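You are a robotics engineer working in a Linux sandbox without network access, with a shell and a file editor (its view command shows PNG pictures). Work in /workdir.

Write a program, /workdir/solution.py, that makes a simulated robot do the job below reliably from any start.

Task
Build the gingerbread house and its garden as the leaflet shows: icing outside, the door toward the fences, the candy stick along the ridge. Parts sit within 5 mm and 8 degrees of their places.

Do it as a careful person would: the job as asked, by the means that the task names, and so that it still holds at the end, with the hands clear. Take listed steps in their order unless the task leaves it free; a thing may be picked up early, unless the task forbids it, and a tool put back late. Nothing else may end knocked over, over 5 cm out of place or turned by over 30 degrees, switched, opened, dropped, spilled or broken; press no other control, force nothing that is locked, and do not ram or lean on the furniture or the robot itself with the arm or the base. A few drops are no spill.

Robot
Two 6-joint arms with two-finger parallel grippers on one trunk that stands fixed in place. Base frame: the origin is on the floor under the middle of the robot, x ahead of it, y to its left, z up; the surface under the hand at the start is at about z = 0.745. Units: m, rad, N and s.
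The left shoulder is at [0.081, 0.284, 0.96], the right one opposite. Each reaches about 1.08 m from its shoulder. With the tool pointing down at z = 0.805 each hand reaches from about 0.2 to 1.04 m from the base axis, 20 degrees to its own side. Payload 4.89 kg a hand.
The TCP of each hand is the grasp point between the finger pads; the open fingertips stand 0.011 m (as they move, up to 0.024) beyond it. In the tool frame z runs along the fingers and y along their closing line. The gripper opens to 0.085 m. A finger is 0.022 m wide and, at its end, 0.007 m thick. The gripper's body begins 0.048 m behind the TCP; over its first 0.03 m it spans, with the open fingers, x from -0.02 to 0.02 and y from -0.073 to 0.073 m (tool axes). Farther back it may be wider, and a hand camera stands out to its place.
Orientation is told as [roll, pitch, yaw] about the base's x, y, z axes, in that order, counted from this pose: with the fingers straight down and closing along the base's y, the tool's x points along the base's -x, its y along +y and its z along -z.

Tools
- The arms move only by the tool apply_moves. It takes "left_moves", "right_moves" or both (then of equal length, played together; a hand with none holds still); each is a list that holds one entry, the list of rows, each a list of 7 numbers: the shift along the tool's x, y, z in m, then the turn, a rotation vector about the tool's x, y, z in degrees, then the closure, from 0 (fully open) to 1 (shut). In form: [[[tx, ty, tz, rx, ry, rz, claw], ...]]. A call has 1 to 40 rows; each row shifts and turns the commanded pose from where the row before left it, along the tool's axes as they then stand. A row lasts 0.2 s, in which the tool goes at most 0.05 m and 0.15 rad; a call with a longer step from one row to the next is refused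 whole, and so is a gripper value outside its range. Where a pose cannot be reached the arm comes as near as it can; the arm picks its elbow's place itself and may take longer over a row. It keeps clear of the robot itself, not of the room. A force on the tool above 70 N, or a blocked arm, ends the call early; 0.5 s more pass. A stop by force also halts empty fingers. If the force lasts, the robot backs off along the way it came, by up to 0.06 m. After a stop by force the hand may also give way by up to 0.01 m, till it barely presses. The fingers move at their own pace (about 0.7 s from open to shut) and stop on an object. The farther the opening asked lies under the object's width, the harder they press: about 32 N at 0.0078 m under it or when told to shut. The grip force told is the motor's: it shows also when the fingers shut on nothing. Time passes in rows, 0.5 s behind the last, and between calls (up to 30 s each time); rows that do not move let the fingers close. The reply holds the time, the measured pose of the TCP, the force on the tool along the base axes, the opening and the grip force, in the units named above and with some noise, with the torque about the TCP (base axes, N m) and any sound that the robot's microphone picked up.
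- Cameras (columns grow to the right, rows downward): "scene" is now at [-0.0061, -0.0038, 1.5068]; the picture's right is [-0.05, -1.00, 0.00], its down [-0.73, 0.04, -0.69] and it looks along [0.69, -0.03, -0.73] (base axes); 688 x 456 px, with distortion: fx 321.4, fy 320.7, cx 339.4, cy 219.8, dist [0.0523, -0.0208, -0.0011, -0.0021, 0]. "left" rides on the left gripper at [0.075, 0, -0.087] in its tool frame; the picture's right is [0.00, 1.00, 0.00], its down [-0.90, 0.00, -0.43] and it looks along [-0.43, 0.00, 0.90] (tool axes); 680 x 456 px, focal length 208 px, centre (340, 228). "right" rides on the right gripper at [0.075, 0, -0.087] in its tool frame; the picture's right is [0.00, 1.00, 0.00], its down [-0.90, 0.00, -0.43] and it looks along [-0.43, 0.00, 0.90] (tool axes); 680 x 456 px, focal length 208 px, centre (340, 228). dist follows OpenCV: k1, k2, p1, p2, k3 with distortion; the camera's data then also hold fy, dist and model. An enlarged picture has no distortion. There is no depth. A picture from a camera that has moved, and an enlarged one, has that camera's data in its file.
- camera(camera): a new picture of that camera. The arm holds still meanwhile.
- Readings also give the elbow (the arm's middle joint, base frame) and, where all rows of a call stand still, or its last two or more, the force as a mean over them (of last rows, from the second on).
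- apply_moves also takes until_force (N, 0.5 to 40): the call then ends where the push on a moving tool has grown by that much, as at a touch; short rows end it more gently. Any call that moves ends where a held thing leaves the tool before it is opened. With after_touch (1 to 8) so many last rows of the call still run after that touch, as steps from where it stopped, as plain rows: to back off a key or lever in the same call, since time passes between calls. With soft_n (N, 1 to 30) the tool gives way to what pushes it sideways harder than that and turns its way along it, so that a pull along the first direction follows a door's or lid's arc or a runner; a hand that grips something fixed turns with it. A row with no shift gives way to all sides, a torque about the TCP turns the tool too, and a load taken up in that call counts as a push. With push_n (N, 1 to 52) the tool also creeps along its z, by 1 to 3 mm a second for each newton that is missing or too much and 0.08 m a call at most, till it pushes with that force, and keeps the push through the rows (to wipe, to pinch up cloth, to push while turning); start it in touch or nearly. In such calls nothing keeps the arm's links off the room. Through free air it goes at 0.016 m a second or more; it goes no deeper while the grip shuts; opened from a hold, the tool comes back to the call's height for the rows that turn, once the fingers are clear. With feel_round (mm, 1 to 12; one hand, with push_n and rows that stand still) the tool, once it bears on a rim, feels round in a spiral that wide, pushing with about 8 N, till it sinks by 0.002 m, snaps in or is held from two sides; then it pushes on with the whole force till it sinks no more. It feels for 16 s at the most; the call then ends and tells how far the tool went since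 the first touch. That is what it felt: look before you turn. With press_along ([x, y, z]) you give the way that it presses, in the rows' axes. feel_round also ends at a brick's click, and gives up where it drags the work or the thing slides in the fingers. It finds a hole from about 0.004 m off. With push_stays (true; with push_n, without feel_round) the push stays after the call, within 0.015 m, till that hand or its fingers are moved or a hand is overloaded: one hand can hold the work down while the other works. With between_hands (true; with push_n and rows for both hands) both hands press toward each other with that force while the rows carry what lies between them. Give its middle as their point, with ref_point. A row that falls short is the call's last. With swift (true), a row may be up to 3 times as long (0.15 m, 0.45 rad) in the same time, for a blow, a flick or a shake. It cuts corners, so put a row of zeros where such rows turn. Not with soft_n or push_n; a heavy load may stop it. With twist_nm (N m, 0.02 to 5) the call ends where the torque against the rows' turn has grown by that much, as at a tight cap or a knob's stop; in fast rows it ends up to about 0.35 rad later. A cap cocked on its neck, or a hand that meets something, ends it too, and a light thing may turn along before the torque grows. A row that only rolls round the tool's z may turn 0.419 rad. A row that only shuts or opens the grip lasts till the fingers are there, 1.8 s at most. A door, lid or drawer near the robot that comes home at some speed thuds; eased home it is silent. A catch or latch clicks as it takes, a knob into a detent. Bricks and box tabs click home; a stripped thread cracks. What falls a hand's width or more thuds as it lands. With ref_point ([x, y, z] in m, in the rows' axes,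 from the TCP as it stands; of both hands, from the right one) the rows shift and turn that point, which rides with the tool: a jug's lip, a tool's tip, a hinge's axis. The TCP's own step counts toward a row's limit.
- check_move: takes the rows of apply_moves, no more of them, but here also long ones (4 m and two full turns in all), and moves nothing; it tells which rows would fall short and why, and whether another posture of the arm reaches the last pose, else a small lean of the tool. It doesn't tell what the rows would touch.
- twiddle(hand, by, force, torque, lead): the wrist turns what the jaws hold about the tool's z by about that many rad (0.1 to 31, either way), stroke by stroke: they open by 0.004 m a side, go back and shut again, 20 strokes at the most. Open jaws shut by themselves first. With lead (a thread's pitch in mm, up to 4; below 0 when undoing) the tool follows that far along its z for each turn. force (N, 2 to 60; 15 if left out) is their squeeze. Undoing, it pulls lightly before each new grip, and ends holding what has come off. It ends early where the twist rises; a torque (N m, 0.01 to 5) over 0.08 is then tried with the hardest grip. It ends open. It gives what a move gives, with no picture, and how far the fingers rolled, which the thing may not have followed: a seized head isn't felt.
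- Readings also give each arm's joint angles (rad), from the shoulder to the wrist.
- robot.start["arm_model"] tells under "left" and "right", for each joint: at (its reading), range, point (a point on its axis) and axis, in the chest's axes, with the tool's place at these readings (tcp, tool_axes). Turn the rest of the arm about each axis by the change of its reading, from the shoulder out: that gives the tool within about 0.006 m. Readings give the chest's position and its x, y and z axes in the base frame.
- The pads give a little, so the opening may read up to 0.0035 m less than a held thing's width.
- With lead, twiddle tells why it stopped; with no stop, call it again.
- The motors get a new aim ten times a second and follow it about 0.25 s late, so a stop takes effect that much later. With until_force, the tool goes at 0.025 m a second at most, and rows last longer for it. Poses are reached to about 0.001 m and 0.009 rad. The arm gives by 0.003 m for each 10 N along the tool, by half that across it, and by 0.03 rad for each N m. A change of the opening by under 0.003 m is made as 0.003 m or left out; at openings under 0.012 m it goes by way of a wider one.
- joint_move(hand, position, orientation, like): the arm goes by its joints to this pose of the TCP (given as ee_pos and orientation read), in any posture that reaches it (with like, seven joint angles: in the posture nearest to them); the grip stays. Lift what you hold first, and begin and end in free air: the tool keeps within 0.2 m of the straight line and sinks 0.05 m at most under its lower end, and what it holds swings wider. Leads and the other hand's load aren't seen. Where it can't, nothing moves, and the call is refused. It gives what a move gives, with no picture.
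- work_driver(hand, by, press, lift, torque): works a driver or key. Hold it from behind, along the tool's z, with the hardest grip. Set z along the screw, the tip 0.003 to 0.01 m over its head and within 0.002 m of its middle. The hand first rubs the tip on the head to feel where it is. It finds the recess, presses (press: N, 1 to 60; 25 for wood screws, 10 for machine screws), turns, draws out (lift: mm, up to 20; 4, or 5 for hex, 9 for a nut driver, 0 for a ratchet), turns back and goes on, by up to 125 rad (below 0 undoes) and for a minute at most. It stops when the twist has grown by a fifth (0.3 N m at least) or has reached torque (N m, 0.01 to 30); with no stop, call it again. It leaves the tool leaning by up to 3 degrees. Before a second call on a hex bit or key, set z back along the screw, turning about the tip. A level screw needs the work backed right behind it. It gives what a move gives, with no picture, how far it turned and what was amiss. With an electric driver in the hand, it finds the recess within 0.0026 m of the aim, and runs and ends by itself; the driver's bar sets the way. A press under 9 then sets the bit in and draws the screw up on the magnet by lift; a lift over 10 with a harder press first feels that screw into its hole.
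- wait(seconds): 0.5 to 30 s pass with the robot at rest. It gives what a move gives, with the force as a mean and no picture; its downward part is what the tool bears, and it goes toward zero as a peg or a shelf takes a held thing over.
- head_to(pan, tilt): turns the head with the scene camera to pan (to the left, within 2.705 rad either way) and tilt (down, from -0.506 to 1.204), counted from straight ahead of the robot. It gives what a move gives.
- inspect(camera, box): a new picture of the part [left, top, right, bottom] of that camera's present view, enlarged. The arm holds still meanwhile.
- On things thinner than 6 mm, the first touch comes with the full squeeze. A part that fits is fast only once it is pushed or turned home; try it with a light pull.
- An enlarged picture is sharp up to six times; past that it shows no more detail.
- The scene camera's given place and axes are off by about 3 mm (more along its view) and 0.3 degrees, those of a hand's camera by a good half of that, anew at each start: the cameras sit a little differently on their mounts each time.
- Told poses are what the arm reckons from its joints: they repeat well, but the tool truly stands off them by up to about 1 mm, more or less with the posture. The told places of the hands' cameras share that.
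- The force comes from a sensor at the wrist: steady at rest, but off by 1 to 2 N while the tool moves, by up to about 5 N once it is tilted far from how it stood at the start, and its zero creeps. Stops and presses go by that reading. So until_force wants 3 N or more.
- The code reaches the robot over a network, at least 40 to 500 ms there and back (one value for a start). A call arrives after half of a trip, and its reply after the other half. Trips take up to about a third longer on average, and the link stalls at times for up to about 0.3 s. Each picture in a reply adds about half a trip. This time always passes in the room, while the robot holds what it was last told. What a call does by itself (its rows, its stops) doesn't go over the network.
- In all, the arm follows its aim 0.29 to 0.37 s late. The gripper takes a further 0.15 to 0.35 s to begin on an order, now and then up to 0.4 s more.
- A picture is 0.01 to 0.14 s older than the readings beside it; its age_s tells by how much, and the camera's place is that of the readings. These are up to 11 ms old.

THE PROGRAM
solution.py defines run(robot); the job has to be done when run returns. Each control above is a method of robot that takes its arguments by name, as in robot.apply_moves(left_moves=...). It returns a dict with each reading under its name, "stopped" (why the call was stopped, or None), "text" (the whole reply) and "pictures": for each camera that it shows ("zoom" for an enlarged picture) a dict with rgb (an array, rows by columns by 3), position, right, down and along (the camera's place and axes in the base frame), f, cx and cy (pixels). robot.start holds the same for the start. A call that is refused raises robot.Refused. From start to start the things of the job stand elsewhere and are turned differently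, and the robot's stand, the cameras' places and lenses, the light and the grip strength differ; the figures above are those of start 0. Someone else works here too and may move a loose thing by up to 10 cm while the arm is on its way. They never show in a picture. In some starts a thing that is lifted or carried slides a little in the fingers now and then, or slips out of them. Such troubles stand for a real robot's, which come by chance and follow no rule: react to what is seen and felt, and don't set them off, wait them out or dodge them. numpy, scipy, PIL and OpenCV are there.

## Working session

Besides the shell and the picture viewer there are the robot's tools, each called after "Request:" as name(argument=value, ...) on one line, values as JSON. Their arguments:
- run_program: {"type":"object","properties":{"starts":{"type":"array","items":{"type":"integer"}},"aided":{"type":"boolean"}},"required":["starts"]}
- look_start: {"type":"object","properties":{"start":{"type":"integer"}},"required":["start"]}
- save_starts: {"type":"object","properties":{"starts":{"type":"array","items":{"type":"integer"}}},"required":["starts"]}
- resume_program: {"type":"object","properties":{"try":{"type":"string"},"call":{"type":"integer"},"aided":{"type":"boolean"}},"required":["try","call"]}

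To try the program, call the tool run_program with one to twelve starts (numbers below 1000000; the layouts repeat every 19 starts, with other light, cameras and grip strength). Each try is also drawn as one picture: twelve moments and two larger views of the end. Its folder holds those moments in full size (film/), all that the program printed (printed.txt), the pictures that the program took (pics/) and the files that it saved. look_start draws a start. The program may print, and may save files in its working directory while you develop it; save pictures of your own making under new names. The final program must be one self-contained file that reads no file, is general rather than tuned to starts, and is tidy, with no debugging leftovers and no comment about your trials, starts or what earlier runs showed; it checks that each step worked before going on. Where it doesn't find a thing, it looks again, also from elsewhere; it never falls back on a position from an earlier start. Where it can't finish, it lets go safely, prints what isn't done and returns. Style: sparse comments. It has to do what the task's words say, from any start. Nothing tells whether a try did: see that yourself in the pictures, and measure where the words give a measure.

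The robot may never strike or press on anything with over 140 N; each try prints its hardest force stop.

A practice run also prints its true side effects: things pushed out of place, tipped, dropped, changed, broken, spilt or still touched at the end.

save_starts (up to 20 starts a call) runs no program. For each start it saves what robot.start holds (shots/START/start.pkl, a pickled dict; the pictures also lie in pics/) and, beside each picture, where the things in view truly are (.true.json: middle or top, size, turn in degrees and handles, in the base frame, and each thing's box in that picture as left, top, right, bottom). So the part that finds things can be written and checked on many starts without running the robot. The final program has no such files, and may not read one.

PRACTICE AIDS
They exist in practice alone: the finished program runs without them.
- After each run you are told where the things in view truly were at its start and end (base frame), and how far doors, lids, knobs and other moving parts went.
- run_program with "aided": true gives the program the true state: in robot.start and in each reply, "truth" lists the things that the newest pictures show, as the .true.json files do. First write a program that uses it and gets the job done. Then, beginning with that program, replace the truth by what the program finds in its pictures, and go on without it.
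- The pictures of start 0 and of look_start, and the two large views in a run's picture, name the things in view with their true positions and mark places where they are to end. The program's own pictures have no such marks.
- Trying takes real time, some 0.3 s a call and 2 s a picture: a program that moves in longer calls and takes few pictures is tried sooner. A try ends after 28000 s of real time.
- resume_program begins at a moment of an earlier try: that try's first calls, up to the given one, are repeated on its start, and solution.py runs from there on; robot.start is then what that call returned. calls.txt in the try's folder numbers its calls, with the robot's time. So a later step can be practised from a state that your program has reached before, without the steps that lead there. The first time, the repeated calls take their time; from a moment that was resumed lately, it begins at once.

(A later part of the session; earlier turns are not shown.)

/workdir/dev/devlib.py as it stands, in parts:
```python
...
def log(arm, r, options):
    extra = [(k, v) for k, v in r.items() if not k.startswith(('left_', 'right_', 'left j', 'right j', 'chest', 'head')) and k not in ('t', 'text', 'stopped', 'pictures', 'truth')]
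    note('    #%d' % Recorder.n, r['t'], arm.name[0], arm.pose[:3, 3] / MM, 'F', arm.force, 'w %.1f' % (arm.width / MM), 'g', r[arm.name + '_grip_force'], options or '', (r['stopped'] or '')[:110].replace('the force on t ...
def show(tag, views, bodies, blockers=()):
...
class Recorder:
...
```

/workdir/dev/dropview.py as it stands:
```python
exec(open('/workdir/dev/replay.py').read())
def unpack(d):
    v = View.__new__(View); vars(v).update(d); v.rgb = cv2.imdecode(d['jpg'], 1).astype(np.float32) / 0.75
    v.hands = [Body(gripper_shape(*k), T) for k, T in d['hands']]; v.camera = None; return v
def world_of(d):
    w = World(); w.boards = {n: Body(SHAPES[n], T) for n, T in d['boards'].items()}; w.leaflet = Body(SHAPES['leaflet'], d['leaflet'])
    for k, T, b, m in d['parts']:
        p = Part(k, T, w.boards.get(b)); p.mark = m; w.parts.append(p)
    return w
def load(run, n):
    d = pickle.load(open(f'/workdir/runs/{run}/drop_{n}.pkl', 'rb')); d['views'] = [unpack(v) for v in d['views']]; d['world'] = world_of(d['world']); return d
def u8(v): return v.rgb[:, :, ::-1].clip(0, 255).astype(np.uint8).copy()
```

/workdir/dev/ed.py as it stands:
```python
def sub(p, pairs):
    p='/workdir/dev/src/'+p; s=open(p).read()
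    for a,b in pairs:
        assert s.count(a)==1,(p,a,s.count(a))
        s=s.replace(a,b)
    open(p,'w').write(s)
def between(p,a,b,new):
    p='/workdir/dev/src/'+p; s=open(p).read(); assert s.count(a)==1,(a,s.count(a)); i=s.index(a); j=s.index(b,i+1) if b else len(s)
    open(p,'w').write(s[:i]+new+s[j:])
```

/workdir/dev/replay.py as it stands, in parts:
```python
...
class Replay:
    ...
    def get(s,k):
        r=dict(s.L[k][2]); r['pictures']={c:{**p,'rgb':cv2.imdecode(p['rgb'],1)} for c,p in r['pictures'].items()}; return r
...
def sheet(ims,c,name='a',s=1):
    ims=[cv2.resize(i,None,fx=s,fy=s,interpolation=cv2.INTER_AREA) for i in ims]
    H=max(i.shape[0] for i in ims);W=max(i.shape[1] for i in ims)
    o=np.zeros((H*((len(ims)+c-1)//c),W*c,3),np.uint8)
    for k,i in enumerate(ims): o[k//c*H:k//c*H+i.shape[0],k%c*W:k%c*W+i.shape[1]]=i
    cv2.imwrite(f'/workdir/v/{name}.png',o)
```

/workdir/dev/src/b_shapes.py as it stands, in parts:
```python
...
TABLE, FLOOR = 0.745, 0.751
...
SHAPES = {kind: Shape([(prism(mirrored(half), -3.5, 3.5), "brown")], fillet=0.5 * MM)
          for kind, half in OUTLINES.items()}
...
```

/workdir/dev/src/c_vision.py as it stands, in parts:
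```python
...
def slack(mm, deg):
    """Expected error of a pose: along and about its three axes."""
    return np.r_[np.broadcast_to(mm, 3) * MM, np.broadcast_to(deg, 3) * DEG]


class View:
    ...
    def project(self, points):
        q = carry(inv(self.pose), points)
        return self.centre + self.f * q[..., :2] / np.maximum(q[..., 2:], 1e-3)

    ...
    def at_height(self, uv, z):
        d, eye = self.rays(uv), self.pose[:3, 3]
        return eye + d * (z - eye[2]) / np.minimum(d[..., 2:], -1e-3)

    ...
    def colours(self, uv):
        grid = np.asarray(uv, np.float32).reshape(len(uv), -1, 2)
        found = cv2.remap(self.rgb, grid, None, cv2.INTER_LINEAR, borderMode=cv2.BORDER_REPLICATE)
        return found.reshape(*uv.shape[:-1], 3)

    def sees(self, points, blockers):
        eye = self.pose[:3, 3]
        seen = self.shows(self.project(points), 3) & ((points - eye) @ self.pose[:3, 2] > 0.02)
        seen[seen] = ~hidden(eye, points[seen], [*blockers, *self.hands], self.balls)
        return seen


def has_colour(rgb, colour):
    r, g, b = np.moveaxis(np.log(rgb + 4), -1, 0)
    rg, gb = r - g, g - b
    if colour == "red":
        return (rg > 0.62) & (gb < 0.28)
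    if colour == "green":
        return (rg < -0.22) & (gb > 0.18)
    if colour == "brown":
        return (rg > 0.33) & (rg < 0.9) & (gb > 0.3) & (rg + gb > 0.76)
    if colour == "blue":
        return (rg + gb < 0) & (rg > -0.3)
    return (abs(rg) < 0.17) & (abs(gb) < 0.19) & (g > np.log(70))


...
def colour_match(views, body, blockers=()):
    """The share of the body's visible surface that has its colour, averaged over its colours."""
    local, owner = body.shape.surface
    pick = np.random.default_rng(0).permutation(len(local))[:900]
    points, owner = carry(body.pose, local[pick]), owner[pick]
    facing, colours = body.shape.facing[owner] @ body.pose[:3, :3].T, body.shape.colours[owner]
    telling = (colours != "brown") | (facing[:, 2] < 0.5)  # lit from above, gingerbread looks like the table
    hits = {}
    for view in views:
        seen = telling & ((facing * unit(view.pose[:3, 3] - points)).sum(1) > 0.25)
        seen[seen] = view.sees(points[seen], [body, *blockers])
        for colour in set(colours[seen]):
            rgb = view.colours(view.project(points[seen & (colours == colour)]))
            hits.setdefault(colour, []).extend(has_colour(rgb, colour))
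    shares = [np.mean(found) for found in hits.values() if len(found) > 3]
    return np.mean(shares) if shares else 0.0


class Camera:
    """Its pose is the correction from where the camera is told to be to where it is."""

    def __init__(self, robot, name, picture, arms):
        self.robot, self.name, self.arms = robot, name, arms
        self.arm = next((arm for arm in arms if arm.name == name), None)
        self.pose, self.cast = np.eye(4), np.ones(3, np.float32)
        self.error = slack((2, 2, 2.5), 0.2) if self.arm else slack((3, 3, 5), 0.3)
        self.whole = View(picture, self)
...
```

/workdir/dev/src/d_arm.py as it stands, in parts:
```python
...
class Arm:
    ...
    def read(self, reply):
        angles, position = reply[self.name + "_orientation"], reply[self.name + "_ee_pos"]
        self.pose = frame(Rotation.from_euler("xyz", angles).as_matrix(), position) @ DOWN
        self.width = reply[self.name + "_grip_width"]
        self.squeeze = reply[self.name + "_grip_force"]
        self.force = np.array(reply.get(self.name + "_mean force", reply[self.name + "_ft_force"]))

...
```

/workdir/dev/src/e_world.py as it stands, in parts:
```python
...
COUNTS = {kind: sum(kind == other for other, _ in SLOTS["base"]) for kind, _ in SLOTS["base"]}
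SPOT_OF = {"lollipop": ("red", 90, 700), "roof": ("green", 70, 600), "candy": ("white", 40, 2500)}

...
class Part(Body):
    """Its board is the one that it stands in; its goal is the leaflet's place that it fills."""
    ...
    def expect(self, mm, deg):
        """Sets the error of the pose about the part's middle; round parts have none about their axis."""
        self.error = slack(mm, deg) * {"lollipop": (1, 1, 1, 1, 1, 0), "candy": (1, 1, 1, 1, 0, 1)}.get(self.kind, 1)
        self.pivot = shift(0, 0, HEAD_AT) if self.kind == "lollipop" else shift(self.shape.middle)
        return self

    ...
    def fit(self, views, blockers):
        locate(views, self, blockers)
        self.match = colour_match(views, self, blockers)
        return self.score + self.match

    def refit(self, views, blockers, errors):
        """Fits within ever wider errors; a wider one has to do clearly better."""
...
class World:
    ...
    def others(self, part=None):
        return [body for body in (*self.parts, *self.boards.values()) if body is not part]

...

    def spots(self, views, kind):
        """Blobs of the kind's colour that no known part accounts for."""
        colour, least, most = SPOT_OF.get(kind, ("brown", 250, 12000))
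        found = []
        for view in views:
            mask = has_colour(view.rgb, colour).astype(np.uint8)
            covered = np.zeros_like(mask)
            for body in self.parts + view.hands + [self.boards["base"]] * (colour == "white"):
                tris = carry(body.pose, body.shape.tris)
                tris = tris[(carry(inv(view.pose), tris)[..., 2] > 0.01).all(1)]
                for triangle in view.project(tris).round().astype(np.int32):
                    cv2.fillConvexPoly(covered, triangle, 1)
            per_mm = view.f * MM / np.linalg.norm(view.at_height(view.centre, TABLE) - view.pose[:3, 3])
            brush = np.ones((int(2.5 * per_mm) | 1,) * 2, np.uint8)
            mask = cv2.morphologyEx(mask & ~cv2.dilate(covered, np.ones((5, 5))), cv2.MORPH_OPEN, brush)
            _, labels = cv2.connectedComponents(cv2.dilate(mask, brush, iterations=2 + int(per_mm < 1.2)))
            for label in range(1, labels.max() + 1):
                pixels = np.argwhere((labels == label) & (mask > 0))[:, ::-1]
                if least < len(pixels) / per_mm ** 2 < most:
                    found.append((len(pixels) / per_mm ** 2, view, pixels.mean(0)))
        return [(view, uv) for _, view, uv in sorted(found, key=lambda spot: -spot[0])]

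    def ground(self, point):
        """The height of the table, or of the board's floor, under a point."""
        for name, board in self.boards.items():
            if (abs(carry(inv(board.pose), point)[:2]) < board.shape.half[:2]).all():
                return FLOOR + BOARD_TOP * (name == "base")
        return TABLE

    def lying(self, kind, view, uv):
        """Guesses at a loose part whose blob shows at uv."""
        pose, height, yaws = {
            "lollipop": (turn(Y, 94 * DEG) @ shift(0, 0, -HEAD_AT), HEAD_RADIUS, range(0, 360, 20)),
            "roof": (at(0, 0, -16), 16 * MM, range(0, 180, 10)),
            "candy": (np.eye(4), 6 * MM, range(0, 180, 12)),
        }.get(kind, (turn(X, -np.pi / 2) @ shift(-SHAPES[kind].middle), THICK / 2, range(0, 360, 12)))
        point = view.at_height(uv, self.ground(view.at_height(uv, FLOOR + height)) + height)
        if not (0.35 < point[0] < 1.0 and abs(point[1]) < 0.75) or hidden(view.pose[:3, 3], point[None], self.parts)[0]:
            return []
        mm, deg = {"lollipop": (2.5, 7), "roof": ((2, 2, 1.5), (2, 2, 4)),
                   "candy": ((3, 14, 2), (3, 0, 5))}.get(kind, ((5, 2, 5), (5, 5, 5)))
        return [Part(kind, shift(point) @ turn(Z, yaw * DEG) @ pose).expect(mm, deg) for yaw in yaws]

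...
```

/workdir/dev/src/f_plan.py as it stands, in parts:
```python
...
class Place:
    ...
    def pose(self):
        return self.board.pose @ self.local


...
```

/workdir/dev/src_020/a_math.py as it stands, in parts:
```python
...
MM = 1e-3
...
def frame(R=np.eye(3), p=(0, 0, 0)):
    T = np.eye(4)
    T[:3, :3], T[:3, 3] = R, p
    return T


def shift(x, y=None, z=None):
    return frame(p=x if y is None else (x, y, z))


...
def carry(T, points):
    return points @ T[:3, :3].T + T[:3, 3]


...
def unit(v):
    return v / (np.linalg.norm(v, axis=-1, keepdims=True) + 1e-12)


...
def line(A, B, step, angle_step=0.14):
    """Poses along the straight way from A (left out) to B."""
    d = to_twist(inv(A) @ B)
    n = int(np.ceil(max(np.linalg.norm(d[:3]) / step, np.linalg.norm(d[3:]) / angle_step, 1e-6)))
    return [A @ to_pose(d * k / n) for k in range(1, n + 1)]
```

```bash
cd /workdir; cp -r dev/src dev/src_023; cat > /tmp/e1.py <<'EOF'
exec(open('/workdir/dev/ed.py').read())
sub('c_vision.py',[
("""        return (rg > 0.33) & (rg < 0.9) & (gb > 0.3) & (rg + gb > 0.76)
""","""        return (rg > 0.345) & (rg < 0.9) & (gb > 0.3) & (rg + gb > 0.76)
    if colour == "pink":
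        return (rg > 0.17) & (gb < 0.3 * rg) & (r > np.log(70))
"""),
("""    def sees(self, points, blockers):""",'''    def pixels_per_mm(self, point):
        return self.f * MM / np.linalg.norm(point - self.pose[:3, 3])

    def covered_by(self, bodies):
        covered = np.zeros(self.rgb.shape[:2], np.uint8)
        for body in [*bodies, *self.hands]:
            tris = carry(body.pose, body.shape.tris)
            tris = tris[(carry(inv(self.pose), tris)[..., 2] > 0.01).all(1)]
            for triangle in self.project(tris).round().astype(np.int32):
                cv2.fillConvexPoly(covered, triangle, 1)
        return cv2.dilate(covered, np.ones((5, 5))) > 0

    def sees(self, points, blockers):'''),
("""    telling = (colours != "brown") | (facing[:, 2] < 0.5)  # lit from above, gingerbread looks like the table
    hits = {}
    for view in views:
        seen = telling & ((facing * unit(view.pose[:3, 3] - points)).sum(1) > 0.25)
""","""    hits = {}
    for view in views:
        seen = (facing * unit(view.pose[:3, 3] - points)).sum(1) > 0.25
"""),
("""class Camera:""",'''def disc(pixels):
    return cv2.getStructuringElement(cv2.MORPH_ELLIPSE, (int(pixels) | 1,) * 2)


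def silhouette_poses(views, shape, point, known, count=8):
    """Poses near a point, turned any way, in which a shape covers most of the gingerbread that is not known."""
    rng = np.random.default_rng(0)
    local, owner = shape.surface
    pick = rng.permutation(len(local))[:220]
    local, facing = local[pick] - shape.middle, shape.facing[owner[pick]]
    layers = []
    for view in views:
        brown = has_colour(view.rgb, "brown").astype(np.uint8)
        scale = view.pixels_per_mm(point)
        filled = cv2.morphologyEx(brown, cv2.MORPH_CLOSE, disc(8 * scale))
        layer = np.where(view.covered_by(known), 0, np.where(filled, 0.6 + 0.4 * brown, -1.0))
        layers.append(np.pad(cv2.GaussianBlur(layer.astype(np.float32), (0, 0), scale), 1))

    def worth(turns, middles):
        R = turns.as_matrix().transpose(0, 2, 1)
        points, total = local @ R + middles[:, None], 0
        for view, layer in zip(views, layers):
            u, v = np.clip(view.project(points).round().astype(int) + 1, 0, view.size + 1).T
            shown = np.maximum(facing @ (unit(view.pose[:3, 3] - point) @ R.transpose(0, 2, 1)).T, 0)
            total = total + (layer[v, u] * shown).mean(0)
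        return total / len(views) - 10 * np.maximum(TABLE - points[..., 2].min(1), 0)

    def distinct(turns, middles, values, count, apart):
        marks = turns.apply(shape.half * (0, shape.half[1] > 0.01, 1) * 0) + middles
        corners = shape.corners[::max(len(shape.corners) // 12, 1)] - shape.middle
        chosen, clouds = [], []
        for k in np.argsort(-values)[:40 * count]:
            cloud = turns[k].apply(corners) + middles[k]
            if all(np.linalg.norm(cloud - other, axis=1).mean() > apart for other in clouds) and len(chosen) < count:
                chosen.append(k)
                clouds.append(cloud)
        return turns[chosen], middles[chosen], values[chosen]

    turns = Rotation.random(8000, random_state=0)
    middles = point + rng.normal(size=(8000, 3)) * (0.011, 0.011, 0.009)
    turns, middles, values = distinct(turns, middles, worth(turns, middles), 60, 0.012)
    for scale in 0.8 ** np.arange(11):
        parent = np.repeat(np.arange(len(values)), 30)
        steps = rng.normal(size=(len(parent), 6)) * slack(4, 9) * scale * (np.arange(len(parent)) % 30 > 0)[:, None]
        turns, middles = Rotation.from_rotvec(steps[:, 3:]) * turns[parent], middles[parent] + steps[:, :3]
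        values = worth(turns, middles)
        best = values.reshape(-1, 30).argmax(1) + np.arange(0, len(parent), 30)
        turns, middles, values = turns[best], middles[best], values[best]
    turns, middles, values = distinct(turns, middles, values, count, 0.005)
    return [frame(R, middle) @ shift(-shape.middle) for R, middle in zip(turns.as_matrix(), middles)]


class Camera:'''),
])
sub('c_vision.py',[("        marks = turns.apply(shape.half * (0, shape.half[1] > 0.01, 1) * 0) + middles\n","")])
between('e_world.py','    def spots(self','    def ground(self','''    def spots(self, views, kind):
        """Where blobs of the kind's colour lie that no known part accounts for, the largest first."""
        colour, thinnest, least, most = SPOT_OF.get(kind, ("brown", 4, 200, 12000))
        found = []
        for view in views:
            scale = view.pixels_per_mm(view.at_height(view.centre, TABLE))
            mask = (has_colour(view.rgb, colour) & ~view.covered_by([*self.parts, self.leaflet])).astype(np.uint8)
            mask = cv2.morphologyEx(mask, cv2.MORPH_OPEN, disc(thinnest * scale))
            count, labels = cv2.connectedComponents(cv2.dilate(mask, disc((22 if kind == "candy" else 12) * scale)))
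            for label in range(1, count):
                pixels = np.argwhere((labels == label) & (mask > 0))[:, ::-1]
                area, uv = len(pixels) / scale ** 2, pixels.mean(0)
                x, y, _ = view.at_height(uv, FLOOR)
                if least < area < most and 0.4 < x < 1.05 and abs(y) < 0.7:
                    found.append((area, view, uv))
        return [(view, uv) for _, view, uv in sorted(found, key=lambda spot: -spot[0])]

''')
sub('e_world.py',[('SPOT_OF = {"lollipop": ("red", 90, 700), "roof": ("green", 70, 600), "candy": ("white", 40, 2500)}','SPOT_OF = {"lollipop": ("red", 2.5, 90, 700), "roof": ("green", 2.5, 70, 600), "candy": ("pink", 1, 40, 700)}')])
EOF
python3 /tmp/e1.py; cat > dev/t23.py <<'EOF'
exec(open('/workdir/dev/dropview.py').read())
ims=[]
def truthpose(t): return np.array(t['centre'])
for run in sys.argv[2:]:
  for f in sorted(glob.glob(f'/workdir/runs/{run}/drop_?.pkl')):
    d=load(run,f[-5]); kind=d['kind']; w=d['world']
    if len(d['views'])<6 or kind=='candy' or d['it'][0]['centre'][2]<0.7: continue
    c=np.array(d['it'][0]['centre']); views=d['views'][5:]+[d['views'][1]] if sys.argv[1]=='near' else d['views'][:5]
    w.parts+=[p for p in found if p.run==run] if 'found' in dir() else []
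    found=found if 'found' in dir() else []
    t0=time.time(); poses=silhouette_poses(views,SHAPES[kind],c+np.array([0.008,-0.008,0.005]),w.parts); t1=time.time()
    parts=[Part(kind,T).expect(1.5,3) for T in poses]
    vals=[p.fit(views,w.others()) for p in parts]; best=parts[int(np.argmax(vals))]; best.run=run; found.append(best)
    print(run[-2:],f[-5],kind,'err',(best.middle-c)/MM,'tilt %.0f/%d'%(np.degrees(np.arccos(best.pose[2,2])),d['it'][0]['tilt']),'score %.2f match %.2f n %d'%(best.score,best.match,best.count),np.array(vals),'%.1f %.1f s'%(t1-t0,time.time()-t1),flush=True)
    Recorder.n=len(found); show('f',views[:4],[best],w.others())
EOF
python3 dev/t23.py near 023_start12 023_start15 2>&1 | grep -v Warn
```

```text
12 0 fence err [-1.07 -1.06  0.07] tilt 2/0 score 0.84 match 0.42 n 356 [1.27 1.23 1.   0.79 1.17 0.34 0.82 0.55] 2.1 0.6 s
12 1 gable err [ -3.37  -7.4  -13.68] tilt 133/10 score 0.28 match 0.73 n 405 [0.92 0.87 0.56 0.48 0.73 0.44 0.74 1.01] 2.2 0.8 s
12 2 roof err [-1.45 -0.63  0.78] tilt 0/0 score 0.86 match 0.80 n 886 [0.74 0.34 0.85 1.52 1.66 1.5  0.37 0.42] 2.1 1.1 s
12 3 side err [-0.98 -0.24 -0.49] tilt 92/90 score 0.87 match 0.93 n 385 [1.78 1.76 1.77 1.81 1.67 1.66 1.66 1.48] 2.1 0.6 s
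12 4 man err [-1.44 -0.24  0.19] tilt 90/90 score 0.86 match 0.74 n 336 [1.61 1.51 1.05 1.59 1.19 1.16 1.25 1.35] 2.1 0.7 s
12 5 tree err [-0.86  0.18 -0.57] tilt 102/103 score 0.73 match 0.65 n 383 [1.15 1.26 1.38 1.15 1.17 1.09 0.9  0.84] 2.1 0.7 s
12 7 gable err [-0.8  -0.61 -1.06] tilt 64/64 score 0.87 match 0.81 n 884 [1.25 1.28 1.15 0.94 0.91 1.67 1.18 1.1 ] 2.3 1.0 s
12 8 side err [-0.7   0.07  0.24] tilt 85/93 score 0.74 match 0.91 n 463 [1.65 1.49 1.63 1.5  1.54 1.65 1.46 1.48] 2.3 0.6 s
12 9 tree err [-2.91  0.02 -6.08] tilt 100/90 score 0.50 match 0.63 n 309 [1.12 0.94 1.1  0.92 0.97 1.1  1.02 0.97] 2.2 0.7 s
15 0 tree err [ 1.34  0.78 -2.66] tilt 84/90 score 0.66 match 0.62 n 384 [1.09 1.29 1.19 1.23 1.24 1.22 1.12 0.95] 2.2 0.7 s
15 1 man err [ 0.44 -0.9  -4.67] tilt 100/90 score 0.63 match 0.74 n 299 [1.26 1.17 1.08 1.32 1.36 1.21 1.25 1.04] 2.2 0.6 s
15 2 fence err [ 0.86 -0.48  4.9 ] tilt 1/0 score 0.74 match 0.89 n 211 [1.04 1.23 1.64 1.2  1.49 1.13 1.12 1.44] 2.2 0.5 s
15 3 side err [ 0.82  0.41 -0.37] tilt 106/75 score 0.89 match 0.70 n 470 [1.55 1.57 1.59 1.38 1.36 1.58 1.59 1.58] 2.4 0.7 s
15 4 roof err [ 1.12 -0.55 -1.22] tilt 9/7 score 0.69 match 0.84 n 855 [1.54 1.51 0.38 0.67 0.5  1.34 0.87 0.39] 2.5 1.3 s
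15 5 side err [ 0.92  0.39 -1.06] tilt 164/16 score 0.97 match 0.60 n 403 [1.54 1.56 1.57 1.56 1.51 1.55 0.94 1.5 ] 2.4 0.7 s
15 6 gable err [ 1.17  0.68 -3.55] tilt 103/104 score 0.73 match 0.84 n 667 [1.52 1.56 1.26 1.33 1.55 1.03 1.2  0.99] 2.4 0.8 s
15 8 gable err [12.96  3.44 -5.95] tilt 90/101 score 0.32 match 0.92 n 454 [1.17 1.1  1.05 1.07 1.02 1.12 0.98 1.24] 2.4 0.9 s
```

```bash
cd /workdir; python3 -c "
import cv2,numpy as np
ims=[cv2.imread('/tmp/rp/s%03d_f.jpg'%n) for n in (2,9,11,17)]
ims=[np.hstack([a[:456],a[456:,:680]]) for a in ims]
cv2.imwrite('v/a.png',cv2.resize(np.vstack(ims),None,fx=.85,fy=.85,interpolation=cv2.INTER_AREA))"
```

```text
(no output)
```

View /workdir/v/a.png

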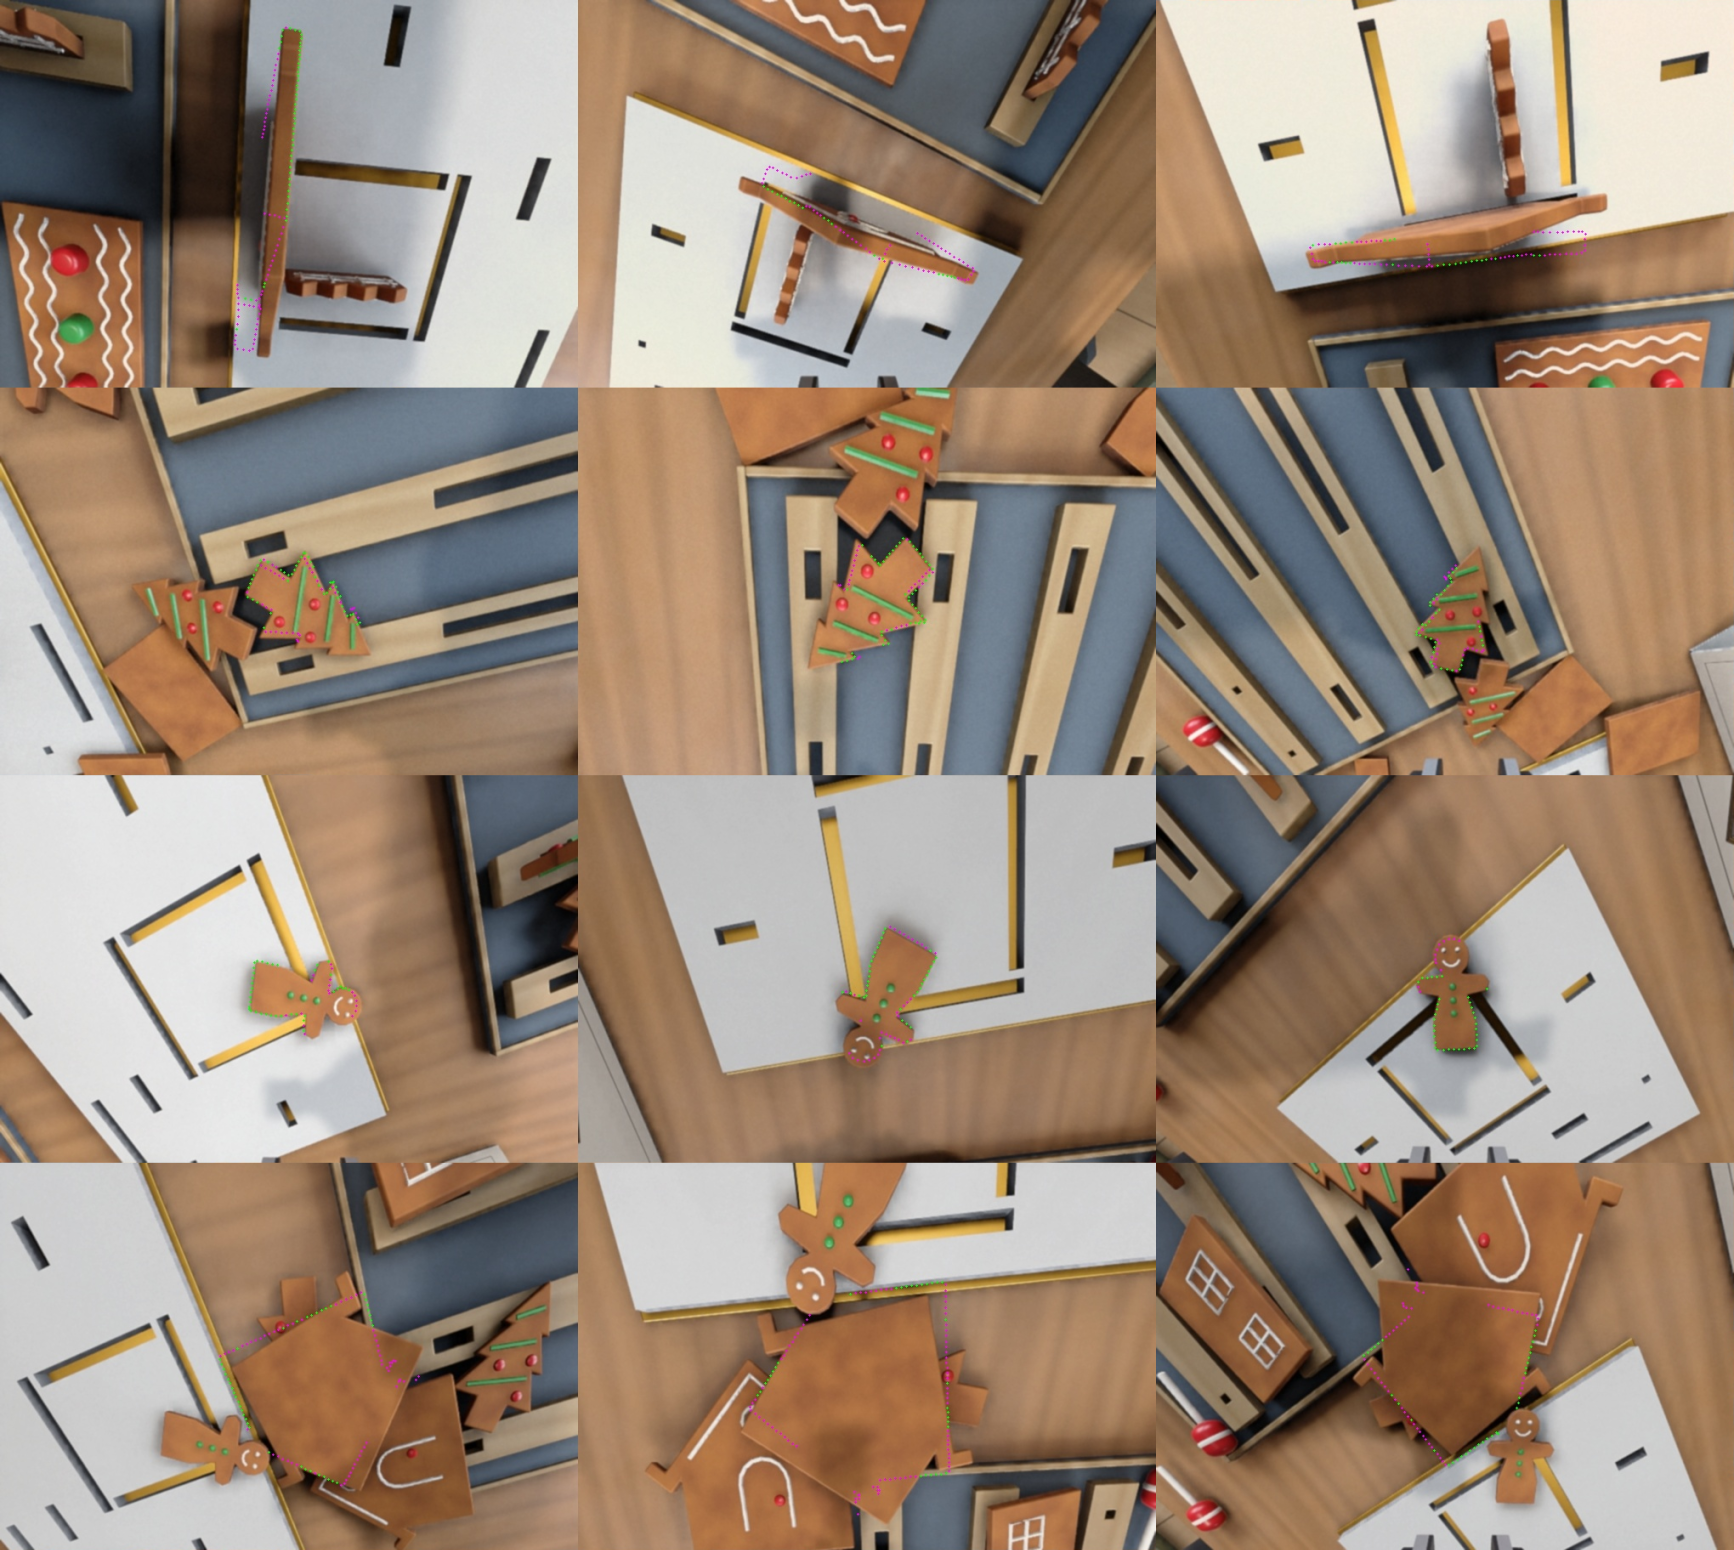

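```bash
cd /workdir; cat > /tmp/e1.py <<'EOF'
exec(open('/workdir/dev/ed.py').read())
between('c_vision.py','def silhouette_poses(','class Camera:','''def silhouette_poses(views, shape, point, known, ground):
    """Poses near a point, turned any way, in which a shape covers most of the gingerbread that is not known."""
    rng = np.random.default_rng(0)
    layers = []
    for view in views:
        brown, scale = has_colour(view.rgb, "brown").astype(np.uint8), view.pixels_per_mm(point)
        filled = cv2.morphologyEx(brown, cv2.MORPH_CLOSE, disc(8 * scale))
        layer = np.where(view.covered_by(known), 0, np.where(filled, 0.7 + 0.3 * brown, -1.0))
        layers.append(np.pad(cv2.GaussianBlur(layer.astype(np.float32), (0, 0), scale), 1))

    def worth(turns, middles, samples):
        local, owner = shape.surface
        pick, R = rng.permutation(len(local))[:samples], turns.as_matrix()
        points = (local[pick] - shape.middle) @ R.transpose(0, 2, 1) + middles[:, None]
        sunk = np.clip((ground(points) - points[..., 2]) / (3 * MM), 0, 1)
        total = -0.5 * sunk.mean(1)
        for view, layer in zip(views, layers):
            u, v = np.clip(view.project(points).round().astype(int) + 1, 0, view.size + 1).transpose(2, 0, 1)
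            shown = np.maximum(unit(view.pose[:3, 3] - point) @ R @ shape.facing[owner[pick]].T, 0)
            total += (layer[v, u] * shown * (1 - sunk)).mean(1) / len(views)
        return total

    turns, middles = Rotation.random(8000, random_state=0), point + rng.normal(size=(8000, 3)) * 0.01
    values = worth(turns, middles, 120)
    for scale in 0.8 ** np.arange(12):
        parent = np.repeat(np.argsort(-values)[:int(16 + 90 * scale ** 2)], 30)
        steps = rng.normal(size=(len(parent), 6)) * slack(4, 10) * scale
        steps[::30] = 0
        turns, middles = Rotation.from_rotvec(steps[:, 3:]) * turns[parent], middles[parent] + steps[:, :3]
        values = worth(turns, middles, int(120 / scale ** 0.7))
        best = values.reshape(-1, 30).argmax(1) + np.arange(0, len(parent), 30)
        turns, middles, values = turns[best], middles[best], values[best]
    return [frame(R, middle) @ shift(-shape.middle) for R, middle in zip(turns.as_matrix(), middles)]


''')
between('e_world.py','    def ground(self','    def lying(self','''    def ground(self, points):
        """The height of the table, or of a board on it, under each point."""
        height = np.full(points.shape[:-1], TABLE)
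        for board in self.boards.values():
            local = carry(inv(board.pose), points)
            for place, half in board.shape.boxes if (abs(local[..., :2]) < 0.14).all(-1).any() else ():
                over = (abs(local[..., 0] - place[0, 3]) < half[0]) & (abs(local[..., 1] - place[1, 3]) < half[1])
                height[over] = np.maximum(height[over], FLOOR + place[2, 3] + half[2])
        return height

''')
EOF
python3 /tmp/e1.py; python3 - <<'EOF'
s=open('/workdir/dev/t23.py').read()
s=s.replace("w.parts); t1","w.parts,w.ground); t1").replace("d['views'][5:]+[d['views'][1]]","d['views'][6:]+[d['views'][1],d['views'][3 if c[1]<0 else 4]]")
s=s.replace("best.run=run;","best.refit(views,w.others(),[best.expect(*e).error for e in ((1,1.5),(3.5,6))]); best.run=run;").replace("np.array(vals),","np.sort(vals)[::-1][:5],")
open('/workdir/dev/t23.py','w').write(s)
EOF
python3 dev/t23.py near 023_start12 023_start15 2>&1 | grep -v Warn;  python3 dev/t23.py far 023_start12 023_start15 2>&1 | grep -v Warn
```

```text
12 0 fence err [-1.   -0.71  0.64] tilt 2/0 score 0.86 match 0.37 n 331 [1.21 1.19 1.19 1.06 1.05] 1.5 1.3 s
12 1 gable err [-9.03 -7.36  8.4 ] tilt 110/10 score 0.18 match 0.45 n 519 [0.63 0.61 0.6  0.59 0.59] 1.5 2.2 s
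12 2 roof err [-1.62 -0.55  0.53] tilt 0/0 score 0.85 match 0.77 n 654 [1.6  1.59 1.59 1.59 1.58] 1.5 2.7 s
12 3 side err [-1.06 -0.13 -0.49] tilt 91/90 score 0.78 match 0.77 n 345 [1.58 1.58 1.57 1.57 1.57] 1.7 1.7 s
12 4 man err [-1.59 -0.17  0.19] tilt 90/90 score 0.80 match 0.59 n 344 [1.39 1.39 1.39 1.38 1.38] 1.6 1.7 s
12 5 tree err [-0.98  0.34 -0.23] tilt 103/103 score 0.70 match 0.64 n 371 [1.34 1.33 1.32 1.32 1.32] 1.6 1.9 s
12 7 gable err [-0.77 -0.7  -0.53] tilt 63/64 score 0.85 match 0.78 n 717 [1.63 1.63 1.63 1.63 1.61] 1.4 2.2 s
12 8 side err [-1.04 -0.21 -0.93] tilt 87/93 score 0.81 match 0.93 n 313 [1.73 1.71 1.7  1.69 1.69] 1.4 1.4 s
12 9 tree err [-1.16 -0.85  0.52] tilt 90/90 score 0.73 match 0.44 n 314 [1.17 1.05 0.96 0.95 0.93] 1.5 1.7 s
15 0 tree err [1.37 0.18 1.  ] tilt 90/90 score 0.88 match 0.49 n 288 [1.25 1.25 1.23 1.23 1.17] 1.6 1.7 s
15 1 man err [1.07 0.07 0.93] tilt 90/90 score 0.85 match 0.54 n 334 [1.4  1.39 1.39 1.39 1.38] 1.7 1.8 s
15 2 fence err [0.67 0.41 7.67] tilt 171/0 score 0.85 match 0.86 n 135 [1.62 1.57 1.53 1.52 1.51] 1.9 1.1 s
15 3 side err [0.71 0.35 0.03] tilt 75/75 score 0.86 match 0.63 n 401 [1.49 1.49 1.49 1.47 1.47] 1.9 1.8 s
15 4 roof err [ 1.44  0.6  -0.49] tilt 7/7 score 0.65 match 0.80 n 729 [1.46 1.43 1.21 1.18 0.96] 1.7 2.6 s
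15 5 side err [1.07 0.57 0.6 ] tilt 16/16 score 0.91 match 0.69 n 290 [1.6  1.48 1.47 1.47 1.42] 1.3 1.2 s
15 6 gable err [1.5  1.19 0.41] tilt 104/104 score 0.72 match 0.76 n 605 [1.47 1.47 1.47 1.46 1.45] 1.5 2.0 s
15 8 gable err [ 2.46 16.81  4.13] tilt 78/101 score 0.40 match 0.94 n 602 [1.35 1.31 1.28 1.28 1.26] 1.4 2.0 s
12 0 fence err [-9.2  -0.62 -0.71] tilt 28/0 score 0.51 match 0.56 n 195 [1.11 1.08 1.05 1.01 0.97] 1.7 1.3 s
12 1 gable err [-0.36 -7.05 14.24] tilt 95/10 score 0.19 match 0.51 n 436 [0.79 0.73 0.73 0.68 0.66] 1.8 1.8 s
12 2 roof err [-3.19  0.18  2.35] tilt 0/0 score 0.75 match 0.70 n 441 [1.39 1.2  0.98 0.92 0.8 ] 1.6 1.9 s
12 3 side err [-2.07 -0.32  0.58] tilt 89/90 score 0.81 match 0.67 n 176 [1.47 1.45 1.44 1.34 1.33] 1.6 1.1 s
12 4 man err [-11.54   6.41  16.47] tilt 80/90 score 0.30 match 0.62 n 219 [0.93 0.92 0.92 0.91 0.91] 1.6 1.3 s
12 5 tree err [-2.45 -0.68  1.06] tilt 102/103 score 0.67 match 0.67 n 210 [1.33 1.32 1.3  1.3  1.29] 1.7 1.4 s
12 7 gable err [-1.23 -0.51 -0.04] tilt 64/64 score 0.80 match 0.70 n 310 [1.52 1.52 1.52 1.51 1.5 ] 1.6 1.6 s
12 8 side err [-3.02 -0.32  1.09] tilt 94/93 score 0.81 match 0.62 n 162 [1.41 1.37 1.33 1.21 1.19] 1.6 1.2 s
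12 9 tree err [-14.79 -10.87   8.86] tilt 97/90 score 0.30 match 0.55 n 199 [0.87 0.86 0.86 0.85 0.84] 1.8 1.4 s
15 0 tree err [ 0.96 -0.57  1.55] tilt 89/90 score 0.84 match 0.36 n 141 [1.21 0.89 0.87 0.86 0.85] 1.9 1.5 s
15 1 man err [ 0.24 -0.06  1.35] tilt 90/90 score 0.83 match 0.46 n 237 [1.26 1.22 1.21 0.87 0.86] 1.8 1.3 s
15 2 fence err [-4.72  7.7  18.28] tilt 79/0 score 0.63 match 1.00 n 30 [1.67 1.61 1.43 1.4  1.37] 1.8 0.7 s
15 3 side err [0.54 0.1  1.01] tilt 104/75 score 0.82 match 0.55 n 251 [1.38 1.38 1.37 1.37 1.37] 1.7 1.6 s
15 4 roof err [0.14 1.25 1.68] tilt 14/7 score 0.51 match 0.74 n 494 [0.76 0.7  0.65 0.6  0.57] 1.7 2.0 s
15 5 side err [ 1.06  0.29 -0.09] tilt 165/16 score 0.78 match 0.71 n 152 [1.4  1.37 1.36 1.28 1.28] 1.6 1.3 s
15 6 gable err [1.25 0.37 1.02] tilt 104/104 score 0.73 match 0.69 n 356 [1.43 1.43 1.42 1.27 1.23] 1.8 1.9 s
15 8 gable err [10.13  0.46  2.49] tilt 93/101 score 0.40 match 0.95 n 401 [1.24 1.24 1.2  1.2  1.19] 1.8 1.9 s
```

```bash
cd /workdir; cat > dev/t24.py <<'EOF'
exec(open('/workdir/dev/dropview.py').read())
d=load('023_start12',1); w=d['world']; c=np.array(d['it'][0]['centre'])
views=d['views'][6:]+[d['views'][1],d['views'][3]]
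ims=[]
for view in views:
    brown, scale = has_colour(view.rgb, "brown").astype(np.uint8), view.pixels_per_mm(c)
    filled = cv2.morphologyEx(brown, cv2.MORPH_CLOSE, disc(8 * scale))
    layer = np.where(view.covered_by(w.parts), 0, np.where(filled, 0.7 + 0.3 * brown, -1.0))
    ims+=[u8(view), np.dstack([(layer*127+128).astype(np.uint8)]*3)]
sheet(ims,4,s=0.7)
EOF
python3 dev/t24.py
```

```text
(no output)
```

View /workdir/v/a.png

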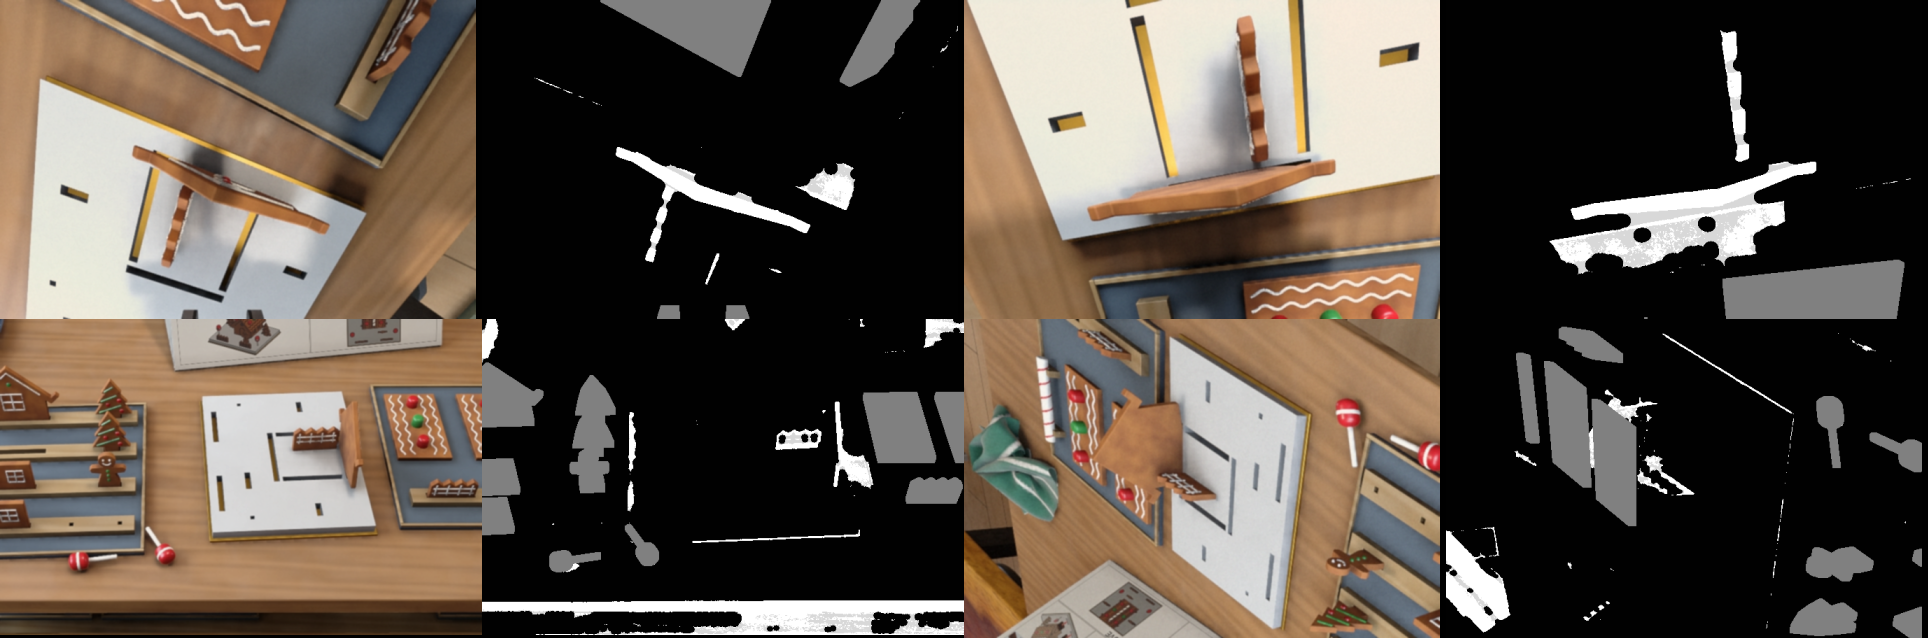

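```bash
cd /workdir; cat > dev/t25.py <<'EOF'
exec(open('/workdir/dev/dropview.py').read())
G=[];Tb=[]
for run in ['023_start12','023_start15']:
  for n in (0,1,2):
    d=load(run,n); w=d['world']; c=np.array(d['it'][0]['centre'])
    pts=np.array([(x,y,TABLE) for x in np.arange(0.47,0.92,0.004) for y in np.arange(-0.5,0.45,0.004)])
    ok=np.ones(len(pts),bool)
    for dx,dy in ((.004,.004),(-.004,.004),(.004,-.004),(-.004,-.004)): ok&=w.ground(pts+(dx,dy,0))==TABLE
    pts=pts[ok]
    for v in d['views']:
        cov=cv2.dilate(v.covered_by(w.parts+list(w.boards.values())).astype(np.uint8),np.ones((3,3)))
        uv=v.project(pts); s=v.sees(pts,[]); uv=uv[s].round().astype(int); uv=uv[cov[uv[:,1],uv[:,0]]==0]
        Tb+=list(v.rgb[uv[:,1],uv[:,0]])
        for p in w.parts:
            if p.kind in ('gable','side','roof'):
                loc,own=p.shape.surface; keep=(abs(loc[:,0])<0.03)&(loc[:,2]>0.016)&(loc[:,2]<0.05) if p.kind!='roof' else (abs(loc[:,0])<0.034)&(abs(loc[:,1])<0.06)
                q=carry(p.pose,loc[keep]); f=p.shape.facing[own[keep]]@p.pose[:3,:3].T
                s=v.sees(q,w.others())&((f*unit(v.pose[:3,3]-q)).sum(1)>0.25)
                if s.any(): G+=list(v.colours(v.project(q[s])))
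ims=[]
for f in (lambda L:(L[:,0]-L[:,1],L[:,0]),lambda L:(L[:,0]-L[:,1],(L[:,1]-L[:,2])*4+3)):
    im=np.zeros((500,700,3))
    for ch,S in ((2,G),(1,Tb)):
        x,y=f(np.log(np.array(S)+4)); H=np.histogram2d(y,x,(250,350),((3,6),(0,0.7)))[0]
        im[...,ch]=cv2.resize(np.log1p(H)*60,(700,500))
    for k in range(8): cv2.line(im,(k*100,0),(k*100,499),(120,0,0)); 
    for k in range(7): cv2.line(im,(0,int(k*500/6)),(699,int(k*500/6)),(120,0,0))
    ims.append(im.clip(0,255).astype(np.uint8))
sheet(ims,2)
EOF
python3 dev/t25.py
```

```text
(no output)
```

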